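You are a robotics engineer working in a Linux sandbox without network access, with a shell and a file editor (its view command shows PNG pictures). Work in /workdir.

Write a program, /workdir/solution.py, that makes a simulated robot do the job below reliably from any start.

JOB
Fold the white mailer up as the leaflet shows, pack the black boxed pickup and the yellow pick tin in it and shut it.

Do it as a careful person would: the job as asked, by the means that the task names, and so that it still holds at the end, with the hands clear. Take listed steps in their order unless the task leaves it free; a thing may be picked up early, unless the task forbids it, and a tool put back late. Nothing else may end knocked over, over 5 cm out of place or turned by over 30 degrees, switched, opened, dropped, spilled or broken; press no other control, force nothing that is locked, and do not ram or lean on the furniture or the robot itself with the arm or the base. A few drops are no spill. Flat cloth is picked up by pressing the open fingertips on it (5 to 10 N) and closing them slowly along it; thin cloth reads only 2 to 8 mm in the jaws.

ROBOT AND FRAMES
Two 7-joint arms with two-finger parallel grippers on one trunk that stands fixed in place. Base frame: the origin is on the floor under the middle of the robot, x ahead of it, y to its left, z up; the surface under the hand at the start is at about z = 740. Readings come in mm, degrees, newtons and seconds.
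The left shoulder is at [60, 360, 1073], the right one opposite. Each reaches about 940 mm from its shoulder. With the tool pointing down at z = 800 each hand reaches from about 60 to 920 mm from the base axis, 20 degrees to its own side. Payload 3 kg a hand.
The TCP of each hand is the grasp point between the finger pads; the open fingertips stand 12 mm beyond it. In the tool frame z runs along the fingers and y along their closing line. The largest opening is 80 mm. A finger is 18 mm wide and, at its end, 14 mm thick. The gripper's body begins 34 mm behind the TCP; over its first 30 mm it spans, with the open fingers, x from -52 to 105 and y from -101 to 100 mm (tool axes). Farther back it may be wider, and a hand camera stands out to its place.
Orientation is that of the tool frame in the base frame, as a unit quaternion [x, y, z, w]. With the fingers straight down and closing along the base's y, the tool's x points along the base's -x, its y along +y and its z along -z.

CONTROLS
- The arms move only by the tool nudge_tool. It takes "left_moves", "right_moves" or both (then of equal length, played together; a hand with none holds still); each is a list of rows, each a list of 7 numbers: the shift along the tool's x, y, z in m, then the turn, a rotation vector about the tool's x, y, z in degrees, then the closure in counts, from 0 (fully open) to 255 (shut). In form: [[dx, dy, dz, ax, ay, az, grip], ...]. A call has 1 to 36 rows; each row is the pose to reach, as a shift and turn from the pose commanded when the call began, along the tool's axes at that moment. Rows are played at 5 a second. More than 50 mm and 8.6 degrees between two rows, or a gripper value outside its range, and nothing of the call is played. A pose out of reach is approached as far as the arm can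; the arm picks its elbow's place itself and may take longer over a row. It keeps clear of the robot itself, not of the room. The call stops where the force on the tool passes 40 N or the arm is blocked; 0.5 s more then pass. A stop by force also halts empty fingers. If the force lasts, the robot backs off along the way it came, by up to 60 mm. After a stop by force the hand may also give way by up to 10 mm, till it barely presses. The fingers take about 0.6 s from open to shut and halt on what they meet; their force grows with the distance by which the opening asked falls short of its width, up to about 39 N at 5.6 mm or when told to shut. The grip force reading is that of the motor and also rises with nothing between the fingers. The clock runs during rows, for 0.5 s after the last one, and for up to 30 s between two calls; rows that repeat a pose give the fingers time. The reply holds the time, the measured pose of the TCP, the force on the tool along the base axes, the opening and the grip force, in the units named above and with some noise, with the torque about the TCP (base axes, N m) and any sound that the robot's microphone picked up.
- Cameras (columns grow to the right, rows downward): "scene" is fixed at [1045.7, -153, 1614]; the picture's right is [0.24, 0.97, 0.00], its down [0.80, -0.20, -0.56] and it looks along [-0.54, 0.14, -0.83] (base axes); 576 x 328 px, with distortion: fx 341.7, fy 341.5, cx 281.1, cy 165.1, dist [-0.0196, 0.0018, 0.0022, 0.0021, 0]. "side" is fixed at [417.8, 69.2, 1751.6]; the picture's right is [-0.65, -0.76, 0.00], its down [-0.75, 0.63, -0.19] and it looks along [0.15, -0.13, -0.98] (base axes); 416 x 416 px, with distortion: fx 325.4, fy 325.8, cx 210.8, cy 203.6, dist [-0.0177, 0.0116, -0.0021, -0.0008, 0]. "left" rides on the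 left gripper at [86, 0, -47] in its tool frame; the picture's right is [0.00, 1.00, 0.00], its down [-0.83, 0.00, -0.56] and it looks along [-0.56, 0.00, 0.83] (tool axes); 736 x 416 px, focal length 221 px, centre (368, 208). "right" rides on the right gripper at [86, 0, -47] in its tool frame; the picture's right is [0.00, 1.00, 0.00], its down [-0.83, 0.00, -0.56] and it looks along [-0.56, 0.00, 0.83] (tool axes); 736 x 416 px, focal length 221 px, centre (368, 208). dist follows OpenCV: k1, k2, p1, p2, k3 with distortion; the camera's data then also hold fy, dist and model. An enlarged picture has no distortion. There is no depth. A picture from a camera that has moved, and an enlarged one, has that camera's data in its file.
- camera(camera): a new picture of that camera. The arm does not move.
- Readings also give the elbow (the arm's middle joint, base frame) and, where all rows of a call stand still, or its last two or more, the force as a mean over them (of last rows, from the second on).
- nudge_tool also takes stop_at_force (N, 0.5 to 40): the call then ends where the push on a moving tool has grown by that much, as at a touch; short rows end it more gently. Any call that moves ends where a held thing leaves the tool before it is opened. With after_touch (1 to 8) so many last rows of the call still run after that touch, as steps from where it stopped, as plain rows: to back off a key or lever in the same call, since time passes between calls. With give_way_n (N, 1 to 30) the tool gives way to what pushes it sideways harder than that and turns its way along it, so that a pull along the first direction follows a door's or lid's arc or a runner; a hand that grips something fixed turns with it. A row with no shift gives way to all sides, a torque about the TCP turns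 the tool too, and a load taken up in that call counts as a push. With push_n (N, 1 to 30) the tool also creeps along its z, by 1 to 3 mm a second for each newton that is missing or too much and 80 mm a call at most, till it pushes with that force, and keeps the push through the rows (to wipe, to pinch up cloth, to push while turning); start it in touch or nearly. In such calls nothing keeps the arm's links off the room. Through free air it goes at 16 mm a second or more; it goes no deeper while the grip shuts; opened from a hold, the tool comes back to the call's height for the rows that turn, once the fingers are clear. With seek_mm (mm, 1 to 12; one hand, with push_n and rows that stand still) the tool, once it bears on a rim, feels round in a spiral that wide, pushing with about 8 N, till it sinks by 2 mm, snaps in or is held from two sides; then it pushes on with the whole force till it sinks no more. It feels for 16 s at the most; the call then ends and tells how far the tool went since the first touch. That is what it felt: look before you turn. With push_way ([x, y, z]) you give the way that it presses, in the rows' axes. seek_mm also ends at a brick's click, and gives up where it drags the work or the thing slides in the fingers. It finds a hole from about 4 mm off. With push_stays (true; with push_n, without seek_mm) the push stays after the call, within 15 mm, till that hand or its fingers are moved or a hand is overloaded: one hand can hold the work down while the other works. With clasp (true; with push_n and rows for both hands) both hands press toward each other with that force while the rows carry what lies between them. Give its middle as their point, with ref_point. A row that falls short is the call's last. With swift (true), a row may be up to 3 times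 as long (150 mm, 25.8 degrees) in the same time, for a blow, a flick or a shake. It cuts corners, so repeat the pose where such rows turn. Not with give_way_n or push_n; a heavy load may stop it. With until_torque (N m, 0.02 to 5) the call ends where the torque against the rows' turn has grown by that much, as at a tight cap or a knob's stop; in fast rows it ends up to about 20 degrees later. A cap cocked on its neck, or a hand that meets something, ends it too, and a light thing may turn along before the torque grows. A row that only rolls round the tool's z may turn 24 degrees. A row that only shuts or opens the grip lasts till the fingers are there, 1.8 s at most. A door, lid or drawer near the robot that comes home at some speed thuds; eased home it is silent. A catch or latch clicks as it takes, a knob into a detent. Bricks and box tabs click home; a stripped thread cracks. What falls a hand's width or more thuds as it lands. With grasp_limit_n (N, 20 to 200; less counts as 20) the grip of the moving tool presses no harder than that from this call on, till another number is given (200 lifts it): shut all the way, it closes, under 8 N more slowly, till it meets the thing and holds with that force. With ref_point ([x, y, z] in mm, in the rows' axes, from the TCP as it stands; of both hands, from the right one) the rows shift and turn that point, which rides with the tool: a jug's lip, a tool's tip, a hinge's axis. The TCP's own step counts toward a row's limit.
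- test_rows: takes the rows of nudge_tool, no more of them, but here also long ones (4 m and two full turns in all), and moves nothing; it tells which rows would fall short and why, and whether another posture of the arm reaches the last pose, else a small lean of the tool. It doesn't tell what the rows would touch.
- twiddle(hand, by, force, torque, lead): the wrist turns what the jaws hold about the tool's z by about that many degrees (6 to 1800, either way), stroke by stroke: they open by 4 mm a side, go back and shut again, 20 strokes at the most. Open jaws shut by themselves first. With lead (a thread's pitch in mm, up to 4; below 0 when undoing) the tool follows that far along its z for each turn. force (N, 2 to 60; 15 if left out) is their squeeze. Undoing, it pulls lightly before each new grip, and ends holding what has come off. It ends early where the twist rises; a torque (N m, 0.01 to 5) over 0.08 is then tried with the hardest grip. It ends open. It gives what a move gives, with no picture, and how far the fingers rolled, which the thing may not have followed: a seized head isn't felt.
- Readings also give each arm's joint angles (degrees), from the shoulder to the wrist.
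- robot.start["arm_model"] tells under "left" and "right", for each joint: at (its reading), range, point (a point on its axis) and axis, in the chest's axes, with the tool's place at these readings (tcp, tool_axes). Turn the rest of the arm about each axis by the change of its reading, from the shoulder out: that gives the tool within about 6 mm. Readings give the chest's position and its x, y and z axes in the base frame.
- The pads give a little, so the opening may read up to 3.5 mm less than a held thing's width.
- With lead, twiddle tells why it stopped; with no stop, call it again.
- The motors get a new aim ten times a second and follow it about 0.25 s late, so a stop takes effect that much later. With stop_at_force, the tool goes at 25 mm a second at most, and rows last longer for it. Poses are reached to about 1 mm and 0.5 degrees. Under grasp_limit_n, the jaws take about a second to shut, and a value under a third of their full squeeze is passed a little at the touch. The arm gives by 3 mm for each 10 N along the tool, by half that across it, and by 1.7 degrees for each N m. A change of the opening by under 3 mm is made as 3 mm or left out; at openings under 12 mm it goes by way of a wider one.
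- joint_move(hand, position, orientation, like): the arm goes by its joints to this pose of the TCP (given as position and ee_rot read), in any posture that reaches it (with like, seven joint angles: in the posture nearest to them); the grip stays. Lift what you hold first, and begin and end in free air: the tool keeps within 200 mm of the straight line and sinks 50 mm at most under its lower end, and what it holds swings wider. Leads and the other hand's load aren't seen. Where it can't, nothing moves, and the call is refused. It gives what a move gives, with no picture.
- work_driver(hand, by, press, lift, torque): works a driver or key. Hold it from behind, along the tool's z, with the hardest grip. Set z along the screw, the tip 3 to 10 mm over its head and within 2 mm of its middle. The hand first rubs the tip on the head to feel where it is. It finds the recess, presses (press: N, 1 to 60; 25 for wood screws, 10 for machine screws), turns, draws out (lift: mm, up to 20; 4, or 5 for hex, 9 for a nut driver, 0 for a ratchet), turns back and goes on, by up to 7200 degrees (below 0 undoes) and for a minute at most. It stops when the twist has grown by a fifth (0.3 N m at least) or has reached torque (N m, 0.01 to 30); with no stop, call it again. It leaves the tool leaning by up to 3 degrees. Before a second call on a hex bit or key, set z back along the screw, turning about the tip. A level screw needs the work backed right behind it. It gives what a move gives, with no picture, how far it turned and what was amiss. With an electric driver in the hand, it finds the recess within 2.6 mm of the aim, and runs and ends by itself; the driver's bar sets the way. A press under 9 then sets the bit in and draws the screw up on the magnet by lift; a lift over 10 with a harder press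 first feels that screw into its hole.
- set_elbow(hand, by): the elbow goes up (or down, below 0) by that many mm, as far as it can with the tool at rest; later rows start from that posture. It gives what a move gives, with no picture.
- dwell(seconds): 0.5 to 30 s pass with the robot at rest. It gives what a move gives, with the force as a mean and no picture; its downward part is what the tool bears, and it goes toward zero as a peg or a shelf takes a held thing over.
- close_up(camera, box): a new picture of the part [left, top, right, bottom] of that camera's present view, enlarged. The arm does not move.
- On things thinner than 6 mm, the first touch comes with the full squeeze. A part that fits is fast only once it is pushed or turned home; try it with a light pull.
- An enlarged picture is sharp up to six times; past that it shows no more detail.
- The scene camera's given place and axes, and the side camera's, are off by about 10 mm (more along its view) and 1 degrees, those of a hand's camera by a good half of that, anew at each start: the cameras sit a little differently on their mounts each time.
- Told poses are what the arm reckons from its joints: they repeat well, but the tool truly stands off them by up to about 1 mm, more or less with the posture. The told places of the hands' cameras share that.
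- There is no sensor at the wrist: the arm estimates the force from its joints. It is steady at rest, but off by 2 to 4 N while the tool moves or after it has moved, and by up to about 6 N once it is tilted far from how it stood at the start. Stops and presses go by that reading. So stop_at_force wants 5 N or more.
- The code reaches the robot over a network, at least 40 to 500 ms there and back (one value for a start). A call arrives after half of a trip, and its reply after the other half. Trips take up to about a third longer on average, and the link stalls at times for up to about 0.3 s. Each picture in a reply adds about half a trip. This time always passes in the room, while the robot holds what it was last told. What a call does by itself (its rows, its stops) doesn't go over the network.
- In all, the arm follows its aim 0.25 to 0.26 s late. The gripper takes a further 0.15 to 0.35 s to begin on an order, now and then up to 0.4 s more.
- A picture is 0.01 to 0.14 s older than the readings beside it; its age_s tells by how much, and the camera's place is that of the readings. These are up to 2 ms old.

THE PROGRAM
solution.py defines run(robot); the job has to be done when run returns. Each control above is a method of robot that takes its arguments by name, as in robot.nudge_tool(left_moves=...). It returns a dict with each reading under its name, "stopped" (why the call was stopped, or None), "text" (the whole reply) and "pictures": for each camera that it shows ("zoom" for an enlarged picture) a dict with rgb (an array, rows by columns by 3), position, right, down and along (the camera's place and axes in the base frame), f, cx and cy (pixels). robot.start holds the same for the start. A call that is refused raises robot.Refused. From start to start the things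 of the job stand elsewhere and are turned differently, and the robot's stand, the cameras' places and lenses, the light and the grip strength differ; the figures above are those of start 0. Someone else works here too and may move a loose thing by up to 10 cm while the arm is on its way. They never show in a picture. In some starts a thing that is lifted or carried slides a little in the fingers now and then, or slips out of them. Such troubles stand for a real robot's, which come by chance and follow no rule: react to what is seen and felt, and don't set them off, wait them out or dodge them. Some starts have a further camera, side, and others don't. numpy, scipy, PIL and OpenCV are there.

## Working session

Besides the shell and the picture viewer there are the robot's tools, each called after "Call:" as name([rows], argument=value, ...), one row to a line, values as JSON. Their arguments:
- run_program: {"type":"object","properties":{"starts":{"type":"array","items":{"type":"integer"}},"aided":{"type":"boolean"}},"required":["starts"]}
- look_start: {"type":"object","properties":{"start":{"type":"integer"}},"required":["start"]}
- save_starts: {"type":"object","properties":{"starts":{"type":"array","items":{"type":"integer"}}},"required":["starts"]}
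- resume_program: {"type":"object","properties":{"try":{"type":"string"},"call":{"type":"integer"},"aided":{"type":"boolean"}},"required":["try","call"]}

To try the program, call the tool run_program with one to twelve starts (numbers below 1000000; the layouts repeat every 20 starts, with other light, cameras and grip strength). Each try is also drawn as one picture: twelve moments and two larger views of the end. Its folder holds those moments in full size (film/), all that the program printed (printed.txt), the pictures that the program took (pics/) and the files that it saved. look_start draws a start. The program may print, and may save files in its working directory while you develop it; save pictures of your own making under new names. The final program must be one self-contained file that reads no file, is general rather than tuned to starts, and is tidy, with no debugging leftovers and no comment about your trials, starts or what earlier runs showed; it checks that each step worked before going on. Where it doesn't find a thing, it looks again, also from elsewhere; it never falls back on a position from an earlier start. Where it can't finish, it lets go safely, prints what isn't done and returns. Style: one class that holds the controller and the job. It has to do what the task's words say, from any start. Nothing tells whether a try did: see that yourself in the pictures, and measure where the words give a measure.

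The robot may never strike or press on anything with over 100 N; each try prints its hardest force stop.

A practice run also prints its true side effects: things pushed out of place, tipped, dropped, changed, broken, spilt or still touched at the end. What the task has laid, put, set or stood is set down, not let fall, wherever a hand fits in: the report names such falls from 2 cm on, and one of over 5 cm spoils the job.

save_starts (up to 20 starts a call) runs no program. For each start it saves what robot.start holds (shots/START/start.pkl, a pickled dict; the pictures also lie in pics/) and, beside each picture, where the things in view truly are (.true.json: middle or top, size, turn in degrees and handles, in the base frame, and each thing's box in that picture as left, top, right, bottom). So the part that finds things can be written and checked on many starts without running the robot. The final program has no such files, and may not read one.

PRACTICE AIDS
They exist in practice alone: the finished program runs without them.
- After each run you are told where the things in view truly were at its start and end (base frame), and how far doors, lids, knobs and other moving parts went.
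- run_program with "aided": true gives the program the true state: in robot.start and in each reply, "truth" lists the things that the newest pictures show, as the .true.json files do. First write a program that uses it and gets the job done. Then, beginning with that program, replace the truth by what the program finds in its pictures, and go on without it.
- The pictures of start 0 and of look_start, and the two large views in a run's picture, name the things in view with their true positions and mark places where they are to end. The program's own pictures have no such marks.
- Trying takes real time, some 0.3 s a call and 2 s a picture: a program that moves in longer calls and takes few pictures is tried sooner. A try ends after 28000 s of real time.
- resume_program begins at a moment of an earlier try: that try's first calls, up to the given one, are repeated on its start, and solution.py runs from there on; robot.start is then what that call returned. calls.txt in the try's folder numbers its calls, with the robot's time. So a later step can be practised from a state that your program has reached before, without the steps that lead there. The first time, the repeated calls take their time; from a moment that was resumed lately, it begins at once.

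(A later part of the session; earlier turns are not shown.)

```bash
cd /workdir && ls && wc -l src/*.py dev/aid.py
```

```text
__pycache__
dev
pics
runs
shots
solution.py
src
start0
summ.py
  373 src/a_geometry.py
  237 src/b_vision.py
  313 src/c_control.py
  167 src/d_look.py
  574 src/e_job.py
  113 dev/aid.py
 1777 total
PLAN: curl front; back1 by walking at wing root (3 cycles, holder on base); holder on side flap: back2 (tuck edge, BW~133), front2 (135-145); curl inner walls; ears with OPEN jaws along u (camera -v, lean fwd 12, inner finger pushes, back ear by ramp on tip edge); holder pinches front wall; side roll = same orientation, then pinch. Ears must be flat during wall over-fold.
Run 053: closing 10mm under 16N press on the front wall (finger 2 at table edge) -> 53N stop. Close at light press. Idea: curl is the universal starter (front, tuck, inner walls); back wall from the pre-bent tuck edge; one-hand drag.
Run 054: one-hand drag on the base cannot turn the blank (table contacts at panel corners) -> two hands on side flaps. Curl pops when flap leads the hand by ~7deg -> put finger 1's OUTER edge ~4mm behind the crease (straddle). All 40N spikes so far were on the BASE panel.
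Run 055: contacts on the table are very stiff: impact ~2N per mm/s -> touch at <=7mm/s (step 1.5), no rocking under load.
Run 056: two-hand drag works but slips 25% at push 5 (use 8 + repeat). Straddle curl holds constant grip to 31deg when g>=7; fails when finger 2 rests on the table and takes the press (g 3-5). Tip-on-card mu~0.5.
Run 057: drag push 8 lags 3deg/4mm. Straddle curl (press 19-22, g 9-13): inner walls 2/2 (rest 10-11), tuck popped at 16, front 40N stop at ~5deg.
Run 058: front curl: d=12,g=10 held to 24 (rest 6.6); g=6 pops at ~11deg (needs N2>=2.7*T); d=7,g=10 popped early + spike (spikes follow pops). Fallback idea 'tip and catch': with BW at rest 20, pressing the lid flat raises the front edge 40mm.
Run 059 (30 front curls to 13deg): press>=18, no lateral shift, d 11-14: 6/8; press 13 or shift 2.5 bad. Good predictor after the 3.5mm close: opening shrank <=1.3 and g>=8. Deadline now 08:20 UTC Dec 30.
```

```bash
cd /workdir && cat src/e_job.py
```

```text
    # ------------------------------------------------------------ holding and sliding the card

    def hold_flat(self, hand, point, x_axis, opening, force, partner):
        """Pin flat card to the table with both fingertips."""
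        pose = partial(self.at, rotation=downward(x_axis), opening=opening)
        self.enter([(hand, [pose(point + (CARD + 10) * UP)])], partner=partner)
        self.touch(hand, pose(point + (CARD - 3) * UP), 6)
        self.bear_down(hand, force)

    def hold_flap(self, hand, partner):
        """Pin the flat side flap on the hand's own side."""
        self.hold_flat(hand, vec(188 * SIDE[hand], 0), vec(SIDE[hand], 0), 68, 14.5, [partner])

    def hold_front_wall(self, hand, offset, partner):
        """Pinch the standing front wall upright, `offset` from its middle, and press the box down."""
        side, lean_out = SIDE[hand], -54 - 40 * cos(self.angles["front wall"])

        def pose(v, w, opening):
            return self.at(vec(offset * side, v, w), downward(vec(side, 0)), opening)

        self.enter([(hand, [pose(lean_out, 75, 36), pose(lean_out, 36, 36)])], partner=[partner])
        self.pinching.add(hand)
        self.go(hand, [pose(lean_out, 36, 36)] + [pose(-55, 36, 36)] * 2, step=10)
        self.go(hand, [pose(-55, 36, 0)] * 6)
        if self.reading[hand + "_width"] > 6:
            raise RuntimeError("the fingers caught more than the front wall")
        self.bear_down(hand, 10)
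        self.angles["front wall"] = 89

    def slide_way(self, goal, bend=1):
        """(origin, axes) of the blank on its way to lie square at goal, short of the leaflet."""
        card, way = card_points(self.angles, np.zeros(3), np.eye(3)), []
        for share in np.linspace(0, 1, 7):
            axes = turn(UP, self.yaw + (-90 - self.yaw) * share)
            origin = self.origin + (goal - self.origin) * [share, share ** bend, 0]
            if share:
                origin[0] = min(origin[0], self.far - 6 - (card @ axes[0]).max())
            way.append((origin, axes))
        return way

    def plan_slide(self, x):
        """The goal at this x, and the bend of the way there, that keep clearest of the items."""
        rim, items = card_points(self.angles, np.zeros(3), np.eye(3))[:len(RIM):2, :2], self.item_points()

        def merit(plan):
            goal, bend = plan
            gaps = [np.linalg.norm(((items - origin) @ axes)[:, None, :2] - rim, axis=2).min(initial=99)
                    for origin, axes in self.slide_way(goal, bend)[1:]]
            beyond_reach = max(0, goal[1] - interp(x, [420, 465, 520], [120, 10, -90]))
            return (min(min(gaps) + 30, gaps[-1], 60) - abs(bend - 1) - 2 * beyond_reach
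                    - 0.1 * abs(goal[1] + 20) - 0.02 * abs(goal[1] - self.origin[1]))

        return max(((vec(x, y, TABLE), bend) for y in range(-200, 121, 10) for bend in (1, 0.5, 2)), key=merit)

    def slide(self, goal, bend):
        """Slide the blank with a hand on each side flap."""
        way, paths = self.slide_way(goal, bend), {}
        spots = min((np.outer(pair, vec(1, 0)) + vec(0, -8, CARD) + TIP for pair in SLIDE_SPOTS),
                    key=lambda pair: max(15, *(cramp(hand, origin + axes @ spot)
                                               for hand, spot in zip(HANDS, pair) for origin, axes in way)))
        for (hand, side), spot in zip(SIDE.items(), spots):
            x_axes = [vec(0, -1), vec(side, 0), vec(0, 1)] if self.angles["back wall"] < 20 else [vec(0, -1)]
            ways = [(hand, [(origin + axes @ spot + 8 * UP * (i == 0), axes @ downward(x_axis), 0)
                            for i, (origin, axes) in enumerate(way)]) for x_axis in x_axes]
            path = ways[self.enter(ways)][1]
            self.touch(hand, (path[0][0] - 11 * UP, *path[0][1:]), 6)
            paths[hand] = path
        for index in range(len(way)):
            self.move({hand: [(vec(*path[index][0][:2], self.pose(hand)[0][2] - 2.4), *path[index][1:])]
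                       for hand, path in paths.items()}, step=2.8 if index else 1.2, turn_step=3)
        self.origin, self.yaw = way[-1][0], -90
        self.move({hand: [(p + 14 * UP, r, 0)] * 3 for hand, (p, r, _) in self.sent.items()}, step=5)

    def bring_to(self, x, tolerance):
        goal, bend = self.plan_slide(x)
        self.achieve("the blank is not in a place to work on it", partial(self.slide, goal, bend), self.look,
                     lambda slack: (abs(self.origin[0] - x) < tolerance * (1 + 2 * slack)
                                    and abs(self.origin[1] - goal[1]) < 12 + 15 * slack
                                    and abs(self.yaw + 90) < 4 + 4 * slack), tries=8)

    # ------------------------------------------------------------ folding

    def curl(self, name, behind, angle, press):
        """Raise the edge of a flat end flap, so that a finger can get behind it later.

        One finger presses just behind the crease, the other closes on the flap's
        edge, and the hand tips over by `angle`.
        """
        _, crease, out, outline = PANELS[name]
        length = (np.array(outline) @ out[:2]).max() - crease
        snug = length * cos(self.angles[name]) + behind - 13
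        wide, tight = snug + 16, snug - 4.3
        dip = -np.degrees(2.3 / snug)
        level = dip + 1.7 * press * snug / 2000

        def tipped(way, point, tip, width, opening=None):
            return self.at(point + FINGER * sin(max(0, -tip)) * UP,
                           lean(-out, tip) @ downward(way * cross(UP, out)), opening or width,
                           TIP - vec(0, way * (width / 2 + FINGER)))

        heel = (crease - behind - 10.5) * out + vec(0, -5 * abs(out[0]), CARD)
        options = [(hand, way) for way in (1, -1) for hand in HANDS if way != out[0]]
        hand, way = options[self.enter([(h, [tipped(w, heel + 8 * UP, 0, wide), tipped(w, heel, angle, wide)])
                                        for h, w in options])]
        pose, go = partial(tipped, way), partial(self.go, hand)
        go([pose(heel + 8 * UP, 0, wide)] * 2)
        unloaded = self.lift_force(hand)
        self.touch(hand, pose(heel - 2 * UP, 0, wide), 5)
        heel[2] = self.where(hand, TIP - vec(0, way * (wide / 2 + FINGER)))[2]
        go([pose(heel - UP, 0.8 * dip, wide)] * 2 + [pose(heel - UP, 0.8 * dip, wide, snug)] * 5, step=2)
        heel += 8 * out
        go([pose(heel - 5 * UP, level, snug)] * 3, step=1.5)
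        depth = 5 * np.clip(press / max(self.lift_force(hand) - unloaded, 1), 0.8, 2.2) * UP
        go([pose(heel - depth, level, snug)] * 2 + [pose(heel - depth, level, snug, tight)] * 5, step=1.5)
        heel += 2.1 * out
        go([pose(heel - depth, 2, tight)], turn_step=1.3)
        go([pose(heel - depth, angle, tight)] * 2, turn_step=2.5)
        self.wait(5)
        self.angles[name], ease = 14 + 0.4 * self.angles[name], 0.45 * angle
        go([pose(heel - 3 * UP, ease, tight)], step=2.5, turn_step=3)
        go([pose(heel + 3 * UP, ease, tight)] + [pose(heel + 3 * UP, ease, tight, tight + 10)] * 4
           + [pose(heel + 22 * UP, ease, tight, tight + 10)], step=4, turn_step=3)
        self.park(hand)

    def curl_end(self, name, behind, first, again):
        """Curl a flap until it stays up; first and again are (angle, press) for flat and for bent card."""
        self.achieve(f"the {name} does not rise from the table",
                     lambda: self.curl(name, behind, *(first if self.angles[name] < 8 else again)),
                     partial(self.look, name), lambda slack: self.angles[name] > 16.5 - 4.5 * slack, tries=9)

    def tuck_edge(self, hinge, angle, load):
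        """The tuck flap's edge and slope when a push on that edge has swung a hinge to this angle.

        The creases in between give as springs under the push and under the card's weight.
        """
        chain = ["front wall", "back wall", "lid", "tuck flap"]
        stiffness, lengths = np.array([11.8, 11.8, 10.8, 10]), np.array([108, 59, 104, 53])
        weights, yields_at = np.array([0.2, 0.066, 0.1, 0.032]), 14.4
        rest, k = np.array([0] + [self.angles[name] for name in chain[1:]], float), chain.index(hinge)
        bends, strain = rest.copy(), angle - rest[k]
        bends[k] = angle
        for _ in range(12):
            slopes = np.cumsum(bends)
            joints = np.r_[0, np.cumsum(lengths * np.exp(1j * np.radians(slopes)))]
            middles = (joints[1:] + joints[:-1]).real / 2
            sag = np.array([weights[i:] @ (middles[i:] - joints[i].real) for i in range(4)]) * np.clip(strain, 0, 1)
            levers = (np.conj(joints[-1] - joints[:-1]) * np.exp(1j * np.radians(max(165, slopes[-1] + 75)))).imag
            moments = levers / levers[k] * (stiffness[k] * min(strain, yields_at) * load + sag[k]) - sag
            bends[k + 1:] = (bends + rest + np.clip(moments / stiffness, -9, 14))[k + 1:] / 2
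        return vec(0, joints[-1].real - 54, joints[-1].imag + CARD / 2), slopes[-1]

    def swing_pose(self, hinge, u, angle, load=1, out=0):
        """Shut fingers behind the tuck flap's edge, which swings the blank about the front or back crease."""
        back = hinge == "back wall"
        rotation = downward(vec(0, -1))
        overlap = self.tuck_edge(hinge, self.angles[hinge] * back, 1)[0][2] - 1.8
        edge, slope = self.tuck_edge(hinge, angle, load)
        overlap = interp(slope, [70, 100], [min(overlap, 25), 22])
        push = interp(edge[2], [25, 80, 130], [2.5, 0.5, -0.5] if back else [2.5, 2, 2])
        point = edge + vec(u, out - push) - overlap * (UP if slope < 90 else vec(0, cos(slope), sin(slope)))
        return self.at(point, rotation, 0, leading_corner(rotation, vec(0, -1)))

    def swing(self, hand, pose, start, end, **options):
        """Follow a swing, slowly while the card leaves the table."""
        angles = [start]
        while angles[-1] != end:
            step = interp(angles[-1], [0, 15, 25], [0.35, 0.8, 2.5])
            angles.append(np.clip(end, angles[-1] - step, angles[-1] + step))
        self.go(hand, [pose(angle, **options) for angle in angles[1:] + [end] * 2])

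    def crease_front_wall(self):
        """Start the front wall's fold: pin the wall and swing the rest of the blank up."""
        pose = partial(self.swing_pose, "front wall", 20)
        way = [pose(0, out=8)] + [pose(angle) for angle in (15, 30, 45)]
        self.hold_flat("left", vec(-22, -69), vec(0, -1), 78, 13, [way])
        self.enter([("right", way)])
        self.go("right", [pose(0)] * 3, step=2)
        self.swing("right", pose, 0, 48)
        self.wait(6)
        self.swing("right", pose, 48, 16, load=0, out=4)
        self.go("right", [pose(14, load=0, out=20)], step=8)
        self.angles["front wall"] = 20
        self.park("right")

    def fold_back_wall(self):
        """Swing the back wall over by the tuck flap, then press it far past upright by the lid's root."""
        pose, start = partial(self.swing_pose, "back wall", -30), self.angles["back wall"]
        rotation, set_in = downward(vec(0, -1)), self.angles["lid"]

        def on_lid(wall, distance, lid):
            frame, shift = panel_frames({"back wall": wall, "lid": lid + set_in})["lid"]
            return self.at(frame @ vec(-30, 113 + distance) + shift, rotation, 0, leading_corner(rotation, vec(0, -1)))

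        way = [pose(start, out=8)] + [pose(angle) for angle in np.linspace(start, 140, 5)[1:]]
        self.hold_flap("left", way)
        self.enter([("right", way)])
        self.go("right", [pose(start)] * 3, step=2)
        self.swing("right", pose, start, 138)
        self.go("right", [on_lid(135, 104, 13), on_lid(133, 70, 11), on_lid(135, 13, 5)], step=8)
        self.go("right", [on_lid(142, 13, 6.8)] * 2 + [on_lid(146.5, 13, 7.9)] * 2, step=2)
        self.wait(12)
        self.go("right", [on_lid(135, 13, 5), on_lid(133, 70, 11), on_lid(130, 104, 13)], step=8)
        self.swing("right", pose, 130, 75, load=0, out=3)
        self.angles.update({"back wall": 86, "lid": max(set_in, 4)})
        self.park("right", vec(0, 10, 30))

    def front_wall_pose(self, angle, out=0):
        """Shut fingers against the outside of the front wall."""
        overlap = interp(angle, [12, 30, 70, 110, 165], [11, 12, 9, 11, 12])
        tilt = interp(angle, [12, 25, 45, 90, 130], [0, 12, 15, 5, 18])
        frame, shift = panel_frames({"front wall": angle})["front wall"]
        along, rotation = -frame[:, 1], lean(vec(0, -1), tilt) @ downward(vec(1, 0))
        rise, share = -rotation[:, 2], interp(angle, [15, 60], [0, 1])
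        point = frame @ vec(-62, -112.5) + shift - overlap * (rise if angle < 90 - tilt else along)
        point += (out - 2) * unit((1 - share) * along - share * frame[:, 2])
        point += rise * max(0, 2.2 + 2 * FINGER * sin(tilt) - point[2])
        return self.at(point, rotation, 0, leading_corner(downward(vec(1, 0)), vec(0, 1)))

    def fold_front_wall(self):
        pose, start = self.front_wall_pose, self.angles["front wall"]
        way = [pose(start, 7), pose(max(start, 90)), pose(140)]
        self.hold_flap("left", way)
        self.enter([("right", way)])
        self.go("right", [pose(start)] * 2, step=2)
        angles = np.r_[span(start, max(start, 48), 4)[1:], span(max(start, 48), 152, 8), 152, 152]
        self.go("right", [pose(angle) for angle in angles])
        self.wait(12)
        self.go("right", [pose(angle) for angle in span(152, 72, 8)])
        self.angles["front wall"] = 87
        self.park("right", vec(0, -10))

    def ear_pose(self, hand, wall, angle, out=0):
        """The inner of the open fingers against the outside of an ear."""
        side, name, stands = SIDE[hand], f"{hand} {wall} ear", self.angles[f"{wall} wall"]
        if wall == "back":
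            frame, shift = panel_frames({"back wall": interp(angle, [0, 30], [stands, 85]), name: angle})[name]
            opening, heading = interp(angle, [0, 40], [80, 50]), interp(angle, [5, 85], [0, 90])
            x_axis = vec(side * cos(heading), -sin(heading))
            rotation = lean(x_axis, interp(angle, [0, 25, 70, 130], [25, 22, 15, 22])) @ downward(x_axis)
            contact = vec(0, np.sign(rotation[:, 1] @ vec(side, 1)) * (opening + FINGER) / 2)
            out += np.abs(frame[:, 2] @ rotation) @ vec(HALF_FINGER, FINGER / 2)
            spot = vec(interp(angle, [0, 10, 85, 145], [128, 128, 119, 123]), interp(angle, [0, 25], [82, 85]))
        else:
            frame, shift = panel_frames({"front wall": stands, name: angle})[name]
            opening, rotation = interp(angle, [40, 120], [20, 44]), downward(vec(0, -1))
            contact = vec(HALF_FINGER * (1 if angle > 90 else -1), -side * rotation[0, 1] * (opening / 2 + FINGER))
            out -= FINGER * sin(min(angle, 0))
            spot = vec(interp(angle, [10, 80, 90, 145], [125, 127, 129, 135]) - 2 * HALF_FINGER * (angle > 90), -82)
        return self.at(frame @ (spot * [side, 1, 0]) + shift - out * frame[:, 2], rotation, opening, TIP + contact)
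< truncated lines 250-298 >
...and], 0))
            self.go(hand, way[1:], step=8, stop_at_force=15)
        else:
            self.tabs[hand] = 0
            (self.gather_flap if sum(rest) > 95 else self.roll_flap)(hand)
        self.latch_wall(hand)
        self.angles.update({**dict.fromkeys(side_wall(hand), 90), "back wall": 87})
        self.park(hand)

    def roll_flap(self, hand):
        """Roll a side flap by its end, until the jaws are astride the wall."""
        first, over = self.angles[f"{hand} outer wall"], partial(self.over_wall, hand)
        angles = np.r_[span(first, first + 14, 1)[1:], span(first + 14, 255, 3)[1:]]
        stroke = [pose for pose, slope in (self.roll_pose(hand, angle) for angle in angles) if slope < 229]
        start, slope = self.roll_pose(hand, first)
        way = [self.roll_pose(hand, first, 8 if slope < 90 else 14)[0], *stroke[25::20], over(85, 23, 20)]
        self.hold_front_wall(OTHER[hand], 68, way)
        if slope < 60:
            # On its way the hand's body presses the lid forward, which stands the back wall upright.
            self.enter([(hand, [over(178, 75, 12, 125)] + way)], vec(60 * SIDE[hand], 0))
            self.go(hand, [over(178, 75, 12, v) for v in (72, 72, 95)], step=6)
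            self.go(hand, [over(245, 75, 12, 95), over(245, 75, 12), way[0]])
        else:
            self.enter([(hand, way)], vec(0, 0, 25))
        self.go(hand, [start] * 3, step=2)
        self.go(hand, stroke + stroke[-1:])
        middle = abs(self.where(hand)[0])
        self.go(hand, [over(interp(opening, [40, 80], [85, middle]), w, opening)
                       for opening, w in [(70, 32), (56, 27), (44, 24), (32, 23)]])

    def gather_flap(self, hand):
        """Stand a side flap that has sprung back up with the outer finger, and fold it in with the inner one."""
        def pose(outer, w, opening):
            return self.over_wall(hand, outer - opening / 2, w, opening)

        first = self.angles[f"{hand} outer wall"]
        outer, low = 100 + 60 * cos(first), max(60 * sin(first) - 8, 20)
        way = [pose(outer, low + 50, 80), pose(outer, low, 80), pose(90, 46, 80), pose(90, 55, 80)]
        self.hold_front_wall(OTHER[hand], 68, way)
        self.enter([(hand, way)], vec(0, 0, 25))
        self.go(hand, way[1:] + [pose(90, 55, opening) for opening in range(76, 42, -4)], step=4)
        self.go(hand, [pose(90, 55 - 32 * share, 44 - 12 * share) for share in span(0, 1, 0.1)], stop_at_force=15)

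    def latch_wall(self, hand):
        """With the jaws astride the wall, hold its inner side against the ears and press the tabs home with the palm."""
        def press(u, opening, force, count):
            top = self.where(hand)[2]
            if top < 11:
                raise RuntimeError("the side wall is not under the hand")
            self.go(hand, [self.over_wall(hand, u, top - force / 2.5, opening)] * count, step=1.5, tolerant=True)
            self.tabs[hand] = self.clicks

        self.clicks, middle = self.tabs[hand], 85
        for shift in (9, 12, 7):
            self.go(hand, [self.over_wall(hand, middle, 23, 20)] * 3, step=3, tolerant=True)
            press(middle, 6, 4, 6)
            middle = np.clip(abs(self.where(hand)[0]), 81, 89)
            press(middle, 16, 0, 4)
            press(middle + shift, 16, 0, 2)
            for force in (12, 17, 21, 25, 29):
                if self.clicks < 2:
                    press(middle + shift, 16, force, 3)
            press(middle + shift, 16, 0, 2)
            if self.clicks >= 2:
                break
        press(middle, 22, 0, 4)
        press(middle, 22, 24, 3)
        self.go(hand, [self.over_wall(hand, middle, w, 22) for w in (20, 80)], step=10)

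    def check_wall(self, hand):
        """Look at a side wall.  It stays upright only with its inner side, which is hard to see, down in the box."""
        self.look(*side_wall(hand)[:1 if self.tabs[hand] >= 2 else 3])
        if self.angles[f"{hand} outer wall"] > 80:
            self.angles.update(dict.fromkeys(side_wall(hand), 90))

    def wing_pose(self, hand, angle, out=0):
        """Shut fingers, reaching in from the side, against the outside of a lid wing."""
        side, name = SIDE[hand], f"{hand} lid wing"
        rotation = lean(vec(side, 0), 70) @ downward(vec(side, 0))
        lid = self.angles["lid"] + interp(angle, [0, 15, 60, 120], [0, 7, 4, -5])
        frame, shift = panel_frames({"back wall": 89, "lid": lid, name: angle})[name]
        out += np.abs(frame[:, 2] @ rotation) @ vec(HALF_FINGER, FINGER)
        spot = vec(side * interp(angle, [60, 140], [115.4, 121.4]), 168)
        return self.at(frame @ spot + shift - out * frame[:, 2], rotation, 0)

    def fold_wing(self, hand):
        name, pose, away = f"{hand} lid wing", partial(self.wing_pose, hand), vec(40 * SIDE[hand], 0)
        start = self.angles[name] if self.angles[name] > 15 else 0
        way = [pose(start, 10)] + [pose(angle) for angle in np.linspace(start, 142, 4)[1:]]
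        self.hold_front_wall(OTHER[hand], 30, way)
        self.enter([(hand, way)], away)
        self.go(hand, [pose(angle) for angle in [*span(start, 142, 5), 142]], step=5)
        self.wait(8)
        self.go(hand, [pose(angle, 2) for angle in span(142, 70, 11)])
        self.angles[name] = 85
        self.park(hand, away)

    # ------------------------------------------------------------ packing and shutting

    def grasp_ways(self, hand, name, place):
        """For each way to grip an item: poses over it, on it, lifted, on the way to the box, over and at its place."""
        (position, yaw), (_, width, height) = self.items[name], ITEM_SIZE[name]
        rotation, shift = lean(vec(0, -1), 8) @ downward(vec(0, -1)), vec(0, -8 * (name == PICKUP))
        carry = [self.at(point + shift, rotation, 0) for point in (
            vec(240 * SIDE[hand], -55, 90), place + vec(0, -55, 90), place + 85 * UP, place + 21.5 * UP)]
        ways = []
        for heading in ([yaw - 90, yaw + 90] if name == PICKUP else [-90, -135, -45, -180, 0]):
            axes = turn(UP, heading)
            ways.append([(position + axes @ (shift + w * UP - rotation @ TIP), axes @ rotation, opening)
                         for w, opening in ((70, width + 26), (height - 9, width + 26), (90, 0))] + carry)
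        return ways

    def pack(self, name, place):
        """Take an item by its upper half and lower it into the box as far as the hand fits."""
        if name not in self.items:
            raise RuntimeError(f"the {name} is not to be seen")
        hand = "left" if self.items[name][0][1] > self.origin[1] else "right"
        ways = self.grasp_ways(hand, name, place)
        hover = ways[self.enter([(hand, way) for way in ways])][0]
        self.locate_items([self.view(hand)], [name])
        ways = [way for way in self.grasp_ways(hand, name, place) if len(fractions(hover, way[0], 25, 20)) == 1]
        if not ways:
            raise RuntimeError(f"the {name} has moved")
        hover, grasp, lifted, beside, front, above, inside = ways[0]
        self.go(hand, [hover, grasp, grasp], step=10)
        self.go(hand, [(*grasp[:2], 0)] * 8, grasp_limit_n=20)
        self.items.pop(name)
        self.carrying.add(hand)
        for poses in ([self.sent[hand]], [lifted], [beside], [front, above]):
            self.go(hand, poses, step=25)
            if not -5 < self.reading[hand + "_width"] - ITEM_SIZE[name][1] < 4:
                raise RuntimeError(f"the {name} is not held well")
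        self.go(hand, [inside], step=4, stop_at_force=9)
        self.delivered.add(name)
        self.release(hand)
        self.go(hand, [(*pose[:2], self.sent[hand][2]) for pose in (above, front)], step=15)
        self.park(hand)

    def check_packing(self, name):
        """An item counts as packed if it shows in the box, and was either let go there or is gone from the table."""
        self.look()
        if name not in self.delivered:
            self.find_items()
        if name not in self.items and self.lies_inside(name):
            self.packed.add(name)
        self.delivered.discard(name)
        self.find_items()

    def shut_pose(self, way, point, tilt, opening, finger):
        """The front (finger 1) or the rear (-1) fingertip on a point, with the hand leaning toward the robot."""
        rotation = downward(vec(way, 0))
        contact = TIP + vec(0, -finger * rotation[1, 1] * opening / 2)
        return self.at(point, lean(vec(0, -1), tilt) @ rotation, opening, contact)

    def lid_spots(self, lid, tuck, distance):
        """The points on the outside of the lid and of the tuck flap at a distance from their crease."""
        frames = panel_frames({"back wall": 90, "lid": lid, "tuck flap": tuck})
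        return [frames[name][0] @ vec(0, v) + frames[name][1]
                for name, v in (("lid", 217 - distance), ("tuck flap", 217 + distance))]

    def shut(self):
        """Fold the tuck flap, hold it to the lid in a wedge, and swing the wedge in behind the front wall."""
        lid, tuck = self.angles["lid"] + self.angles["back wall"] - 90, self.angles["tuck flap"]
        pinched = min(lid + 16, 56)

        def fold(way, stage, up=0):
            edge = self.lid_spots(lid + interp(stage, [0, 0.25], [0, 6]), tuck + stage * (104 - lid - tuck), 53)[1]
            return self.shut_pose(way, edge + vec(0, 7, up - interp(stage, [0.8, 1], [0, 2.5])), 0, 70, 1)

        def wedge(lid_angle, tuck_angle):
            rear, front = self.lid_spots(lid_angle, tuck_angle, 30)
            _, dv, dw = rear - front
            return rear, front, np.degrees(np.arctan2(dw, dv)), np.hypot(dv, dw)

        def close(way, stage, up=0):
            lid_angle = interp(stage, [0, 1, 2, 3, 4, 5, 6], [lid, pinched - 10, pinched - 6, pinched, 66, 69, 90])
            tuck_angle = interp(stage, [0, 1, 2, 3], [max(tuck, 55), 90, 110, 134])
            rear, front, tilt, opening = wedge(lid_angle, tuck_angle)
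            if stage < 3:
                _, _, tilt, opening = wedge(pinched, 134)
                return self.shut_pose(way, front + (up + 14 * max(0, cos(lid_angle + tuck_angle - 12))) * UP,
                                      interp(stage, [0, 3], [-12, tilt]),
                                      interp(stage, [0, 1, 2, 3], [60, 52, 37, opening]), 1)
            stages = [4, 4.5, 5, 6]
            return self.shut_pose(way, rear + up * UP, interp(stage, stages, [tilt, 24, 12, 4]),
                                  interp(stage, stages, [opening, 36, 52, 58]), -1)

        unfolded, options = tuck < 50, [(hand, way) for way in (1, -1) for hand in HANDS]
        ways = [(h, ([fold(w, 0, 8), fold(w, 1)] if unfolded else [close(w, 0, 15)]) + [close(w, s) for s in (3, 4, 6)])
                for h, w in options]
        hand, way = options[self.enter(ways, vec(0, 0, 10))]
        if unfolded:
            self.go(hand, [fold(way, stage) for stage in [*span(0, 1, 0.043), 1, 1]], step=4)
            self.wait(5)
            self.go(hand, [fold(way, stage, 5) for stage in span(1, 0.3, 0.08)] + [close(way, 0, 15)])
        for start, end, step in ((0, 3, 0.085), (3, 3.8, 0.043), (3.8, 4, 0.043), (4, 5, 0.085), (5, 6, 0.085)):
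            self.go(hand, [close(way, stage) for stage in [*span(start, end, step), end]], step=4)
            if end < 6 and self.lift_force(hand) > 18:
                self.go(hand, [close(way, stage) for stage in span(end, 3, 0.07)] + [close(way, 0, 30)], step=4)
                raise RuntimeError("the lid met something")
        self.go(hand, [close(way, 6, -3)] * 2, step=1.5)
        self.wait(8)
        self.go(hand, [close(way, 6, 10), close(way, 6, 70)], step=4)
        self.angles.update({"lid": 90, "tuck flap": 90})
        self.park(hand, vec(0, 0, 30))

    # ------------------------------------------------------------ the job

    def achieve(self, failure, work, check, done, tries=4):
        """Repeat a piece of work until the pictures show its result.

        done(slack) judges the result; slack grows from 0 to 1 as the tries run out.
        """
        for attempt in range(tries):
            if done(max(0, attempt - 1) / (tries - 1)):
                return
            try:
                work()
            except RuntimeError as error:
                print(f"Interrupted: {error}")
            self.free_hands()
            check()
        if not done(1):
            raise RuntimeError(failure)

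    def fold(self, name, work, least, *hinges):
        self.achieve(f"the {name} is not folded", work, partial(self.look, name, *hinges),
                     lambda slack: self.angles[name] > least * (1 - 0.1 * slack))

    def fold_and_pack(self):
        self.survey()
        supported = min(self.near + 100, 519, self.far - 303)  # with the front wall on the table and the lid in reach
        self.bring_to(min(max(supported, 465), self.far - 323), 5)
        self.curl_end("tuck flap", 12, (26, 21), (28, 17))
        if self.origin[0] < supported - 6:
            self.bring_to(supported, 3)
        self.fold("front wall", self.crease_front_wall, 13)
        handy = min(max(465, self.near + 68), self.far - 175)
        if self.origin[0] > handy + 12:
            self.bring_to(handy, 6)
        self.fold("back wall", self.fold_back_wall, 78, "lid", "tuck flap")
        self.find_items()
        self.bring_to(handy, 12)
        self.fold("front wall", self.fold_front_wall, 80)
        self.find_items()
        for hand in HANDS:
            self.curl_end(f"{hand} inner wall", 4.5, (31, 19), (28, 17))
        for hand in ("right", "left"):
            for wall in ("back", "front"):
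                self.fold(f"{hand} {wall} ear", partial(self.fold_ear, hand, wall), 75)
        self.find_items()
        for hand in HANDS:
            self.achieve(f"the {hand} side wall is not latched", partial(self.roll_wall, hand),
                         partial(self.check_wall, hand),
                         lambda slack: self.angles[f"{hand} outer wall"] > 80 and (self.tabs[hand] >= 2 or slack == 1))
        self.find_items()
        for name, place in ((TIN, vec(24, -3)), (PICKUP, vec(-28, 3))):
            self.achieve(f"the {name} is not in the box", partial(self.pack, name, place),
                         partial(self.check_packing, name), lambda slack: name in self.packed, tries=6)
        for hand in HANDS:
            self.fold(f"{hand} lid wing", partial(self.fold_wing, hand), 78)
        self.achieve("the lid is not shut", self.shut, partial(self.look, "lid", "tuck flap"),
                     lambda slack: self.angles["lid"] > 84)

    def run(self):
        try:
            self.fold_and_pack()
        except Exception as error:
            print(f"Not done: {error}; the mailer is not packed and shut.")
            try:
                self.free_hands()
            except RuntimeError as further:
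                print(f"The hands are not clear: {further}.")


def run(robot):
    MailerPacker(robot).run()
```

```bash
cd /workdir && sed -n 248,302p src/e_job.py
```

```text
            spot = vec(interp(angle, [10, 80, 90, 145], [125, 127, 129, 135]) - 2 * HALF_FINGER * (angle > 90), -82)
        return self.at(frame @ (spot * [side, 1, 0]) + shift - out * frame[:, 2], rotation, opening, TIP + contact)

    def fold_ear(self, hand, wall):
        name, pose = f"{hand} {wall} ear", partial(self.ear_pose, hand, wall)
        start = self.angles[name] if self.angles[name] > 15 else min(0, self.angles[name])

        def way():
            return [pose(start, 10)] + [pose(angle) for angle in np.linspace(start, 145, 4)[1:]]

        if wall == "back":
            self.hold_flap(OTHER[hand], way())
        else:
            self.hold_front_wall(OTHER[hand], 68, way())
        self.enter([(hand, way())], vec(25 * SIDE[hand], 0))
        self.go(hand, [pose(angle) for angle in [*span(start, 145, 5), 145]], step=5)
        self.wait(8)
        self.go(hand, [pose(angle, 2) for angle in span(145, 75, 11)])
        self.angles[name] = 86
        self.park(hand, vec(12 * SIDE[hand], -25 * (wall == "back")))

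    def roll_pose(self, hand, angle, out=0):
        """The inner finger on the end of a side flap that rolls up and over; 255 is the finished wall."""
        side, rotation = SIDE[hand], downward(vec(0, -1))
        first, *rest = [self.angles[name] for name in side_wall(hand)]

        def edge_at(a):
            strained = rest + np.array([8, 7]) * np.clip((a - first) / 14, 0, 1)
            slopes = np.cumsum([min(a, 90), *(strained + (90 - strained) * max(a - 90, 0) / 165)])
            return vec(88 + [59.3, 7, 56.4] @ cos(slopes), -3, CARD / 2 + [59.3, 7, 56.4] @ sin(slopes)), slopes[-1]

        edge, slope = edge_at(angle)
        overlap = interp(slope, [60, 100, 180, 250], [min(edge_at(first)[0][2] - 1.8, 24), 20, 24, 14])
        point = edge - overlap * (UP if slope < 90 else vec(cos(slope), 0, sin(slope)))
        point += vec(sin(slope), 0, -cos(slope)) * (interp(slope, [60, 90], [0, CARD / 2]) + out * (slope >= 90))
        point[0] += (out - interp(edge[2], [45, 80], [2.3, 0])) * (slope < 90)
        point[0] += FINGER / 2 * interp(slope, [170, 190], [1, -1])
        opening = interp(slope, [47, 147], [12, 80])
        contact = TIP + vec(0, -side * rotation[0, 1] * (opening + FINGER) / 2)
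        return self.at(point * [side, 1, 1], rotation, opening, contact), slope

    def over_wall(self, hand, u, w, opening, v=-3):
        return self.at(vec(u * SIDE[hand], v, w), downward(vec(0, -1)), opening)

    def roll_wall(self, hand):
        """Roll a side flap up over the ears and down inside, and latch its tabs."""
        first, *rest = [self.angles[name] for name in side_wall(hand)]
        if first > 80:
            way = [self.over_wall(hand, 84, w, 30) for w in (75, 23)]
            self.hold_front_wall(OTHER[hand], 68, way)
            self.enter([(hand, way)], vec(60 * SIDE[hand], 0))
            self.go(hand, way[1:], step=8, stop_at_force=15)
        else:
            self.tabs[hand] = 0
            (self.gather_flap if sum(rest) > 95 else self.roll_flap)(hand)
```

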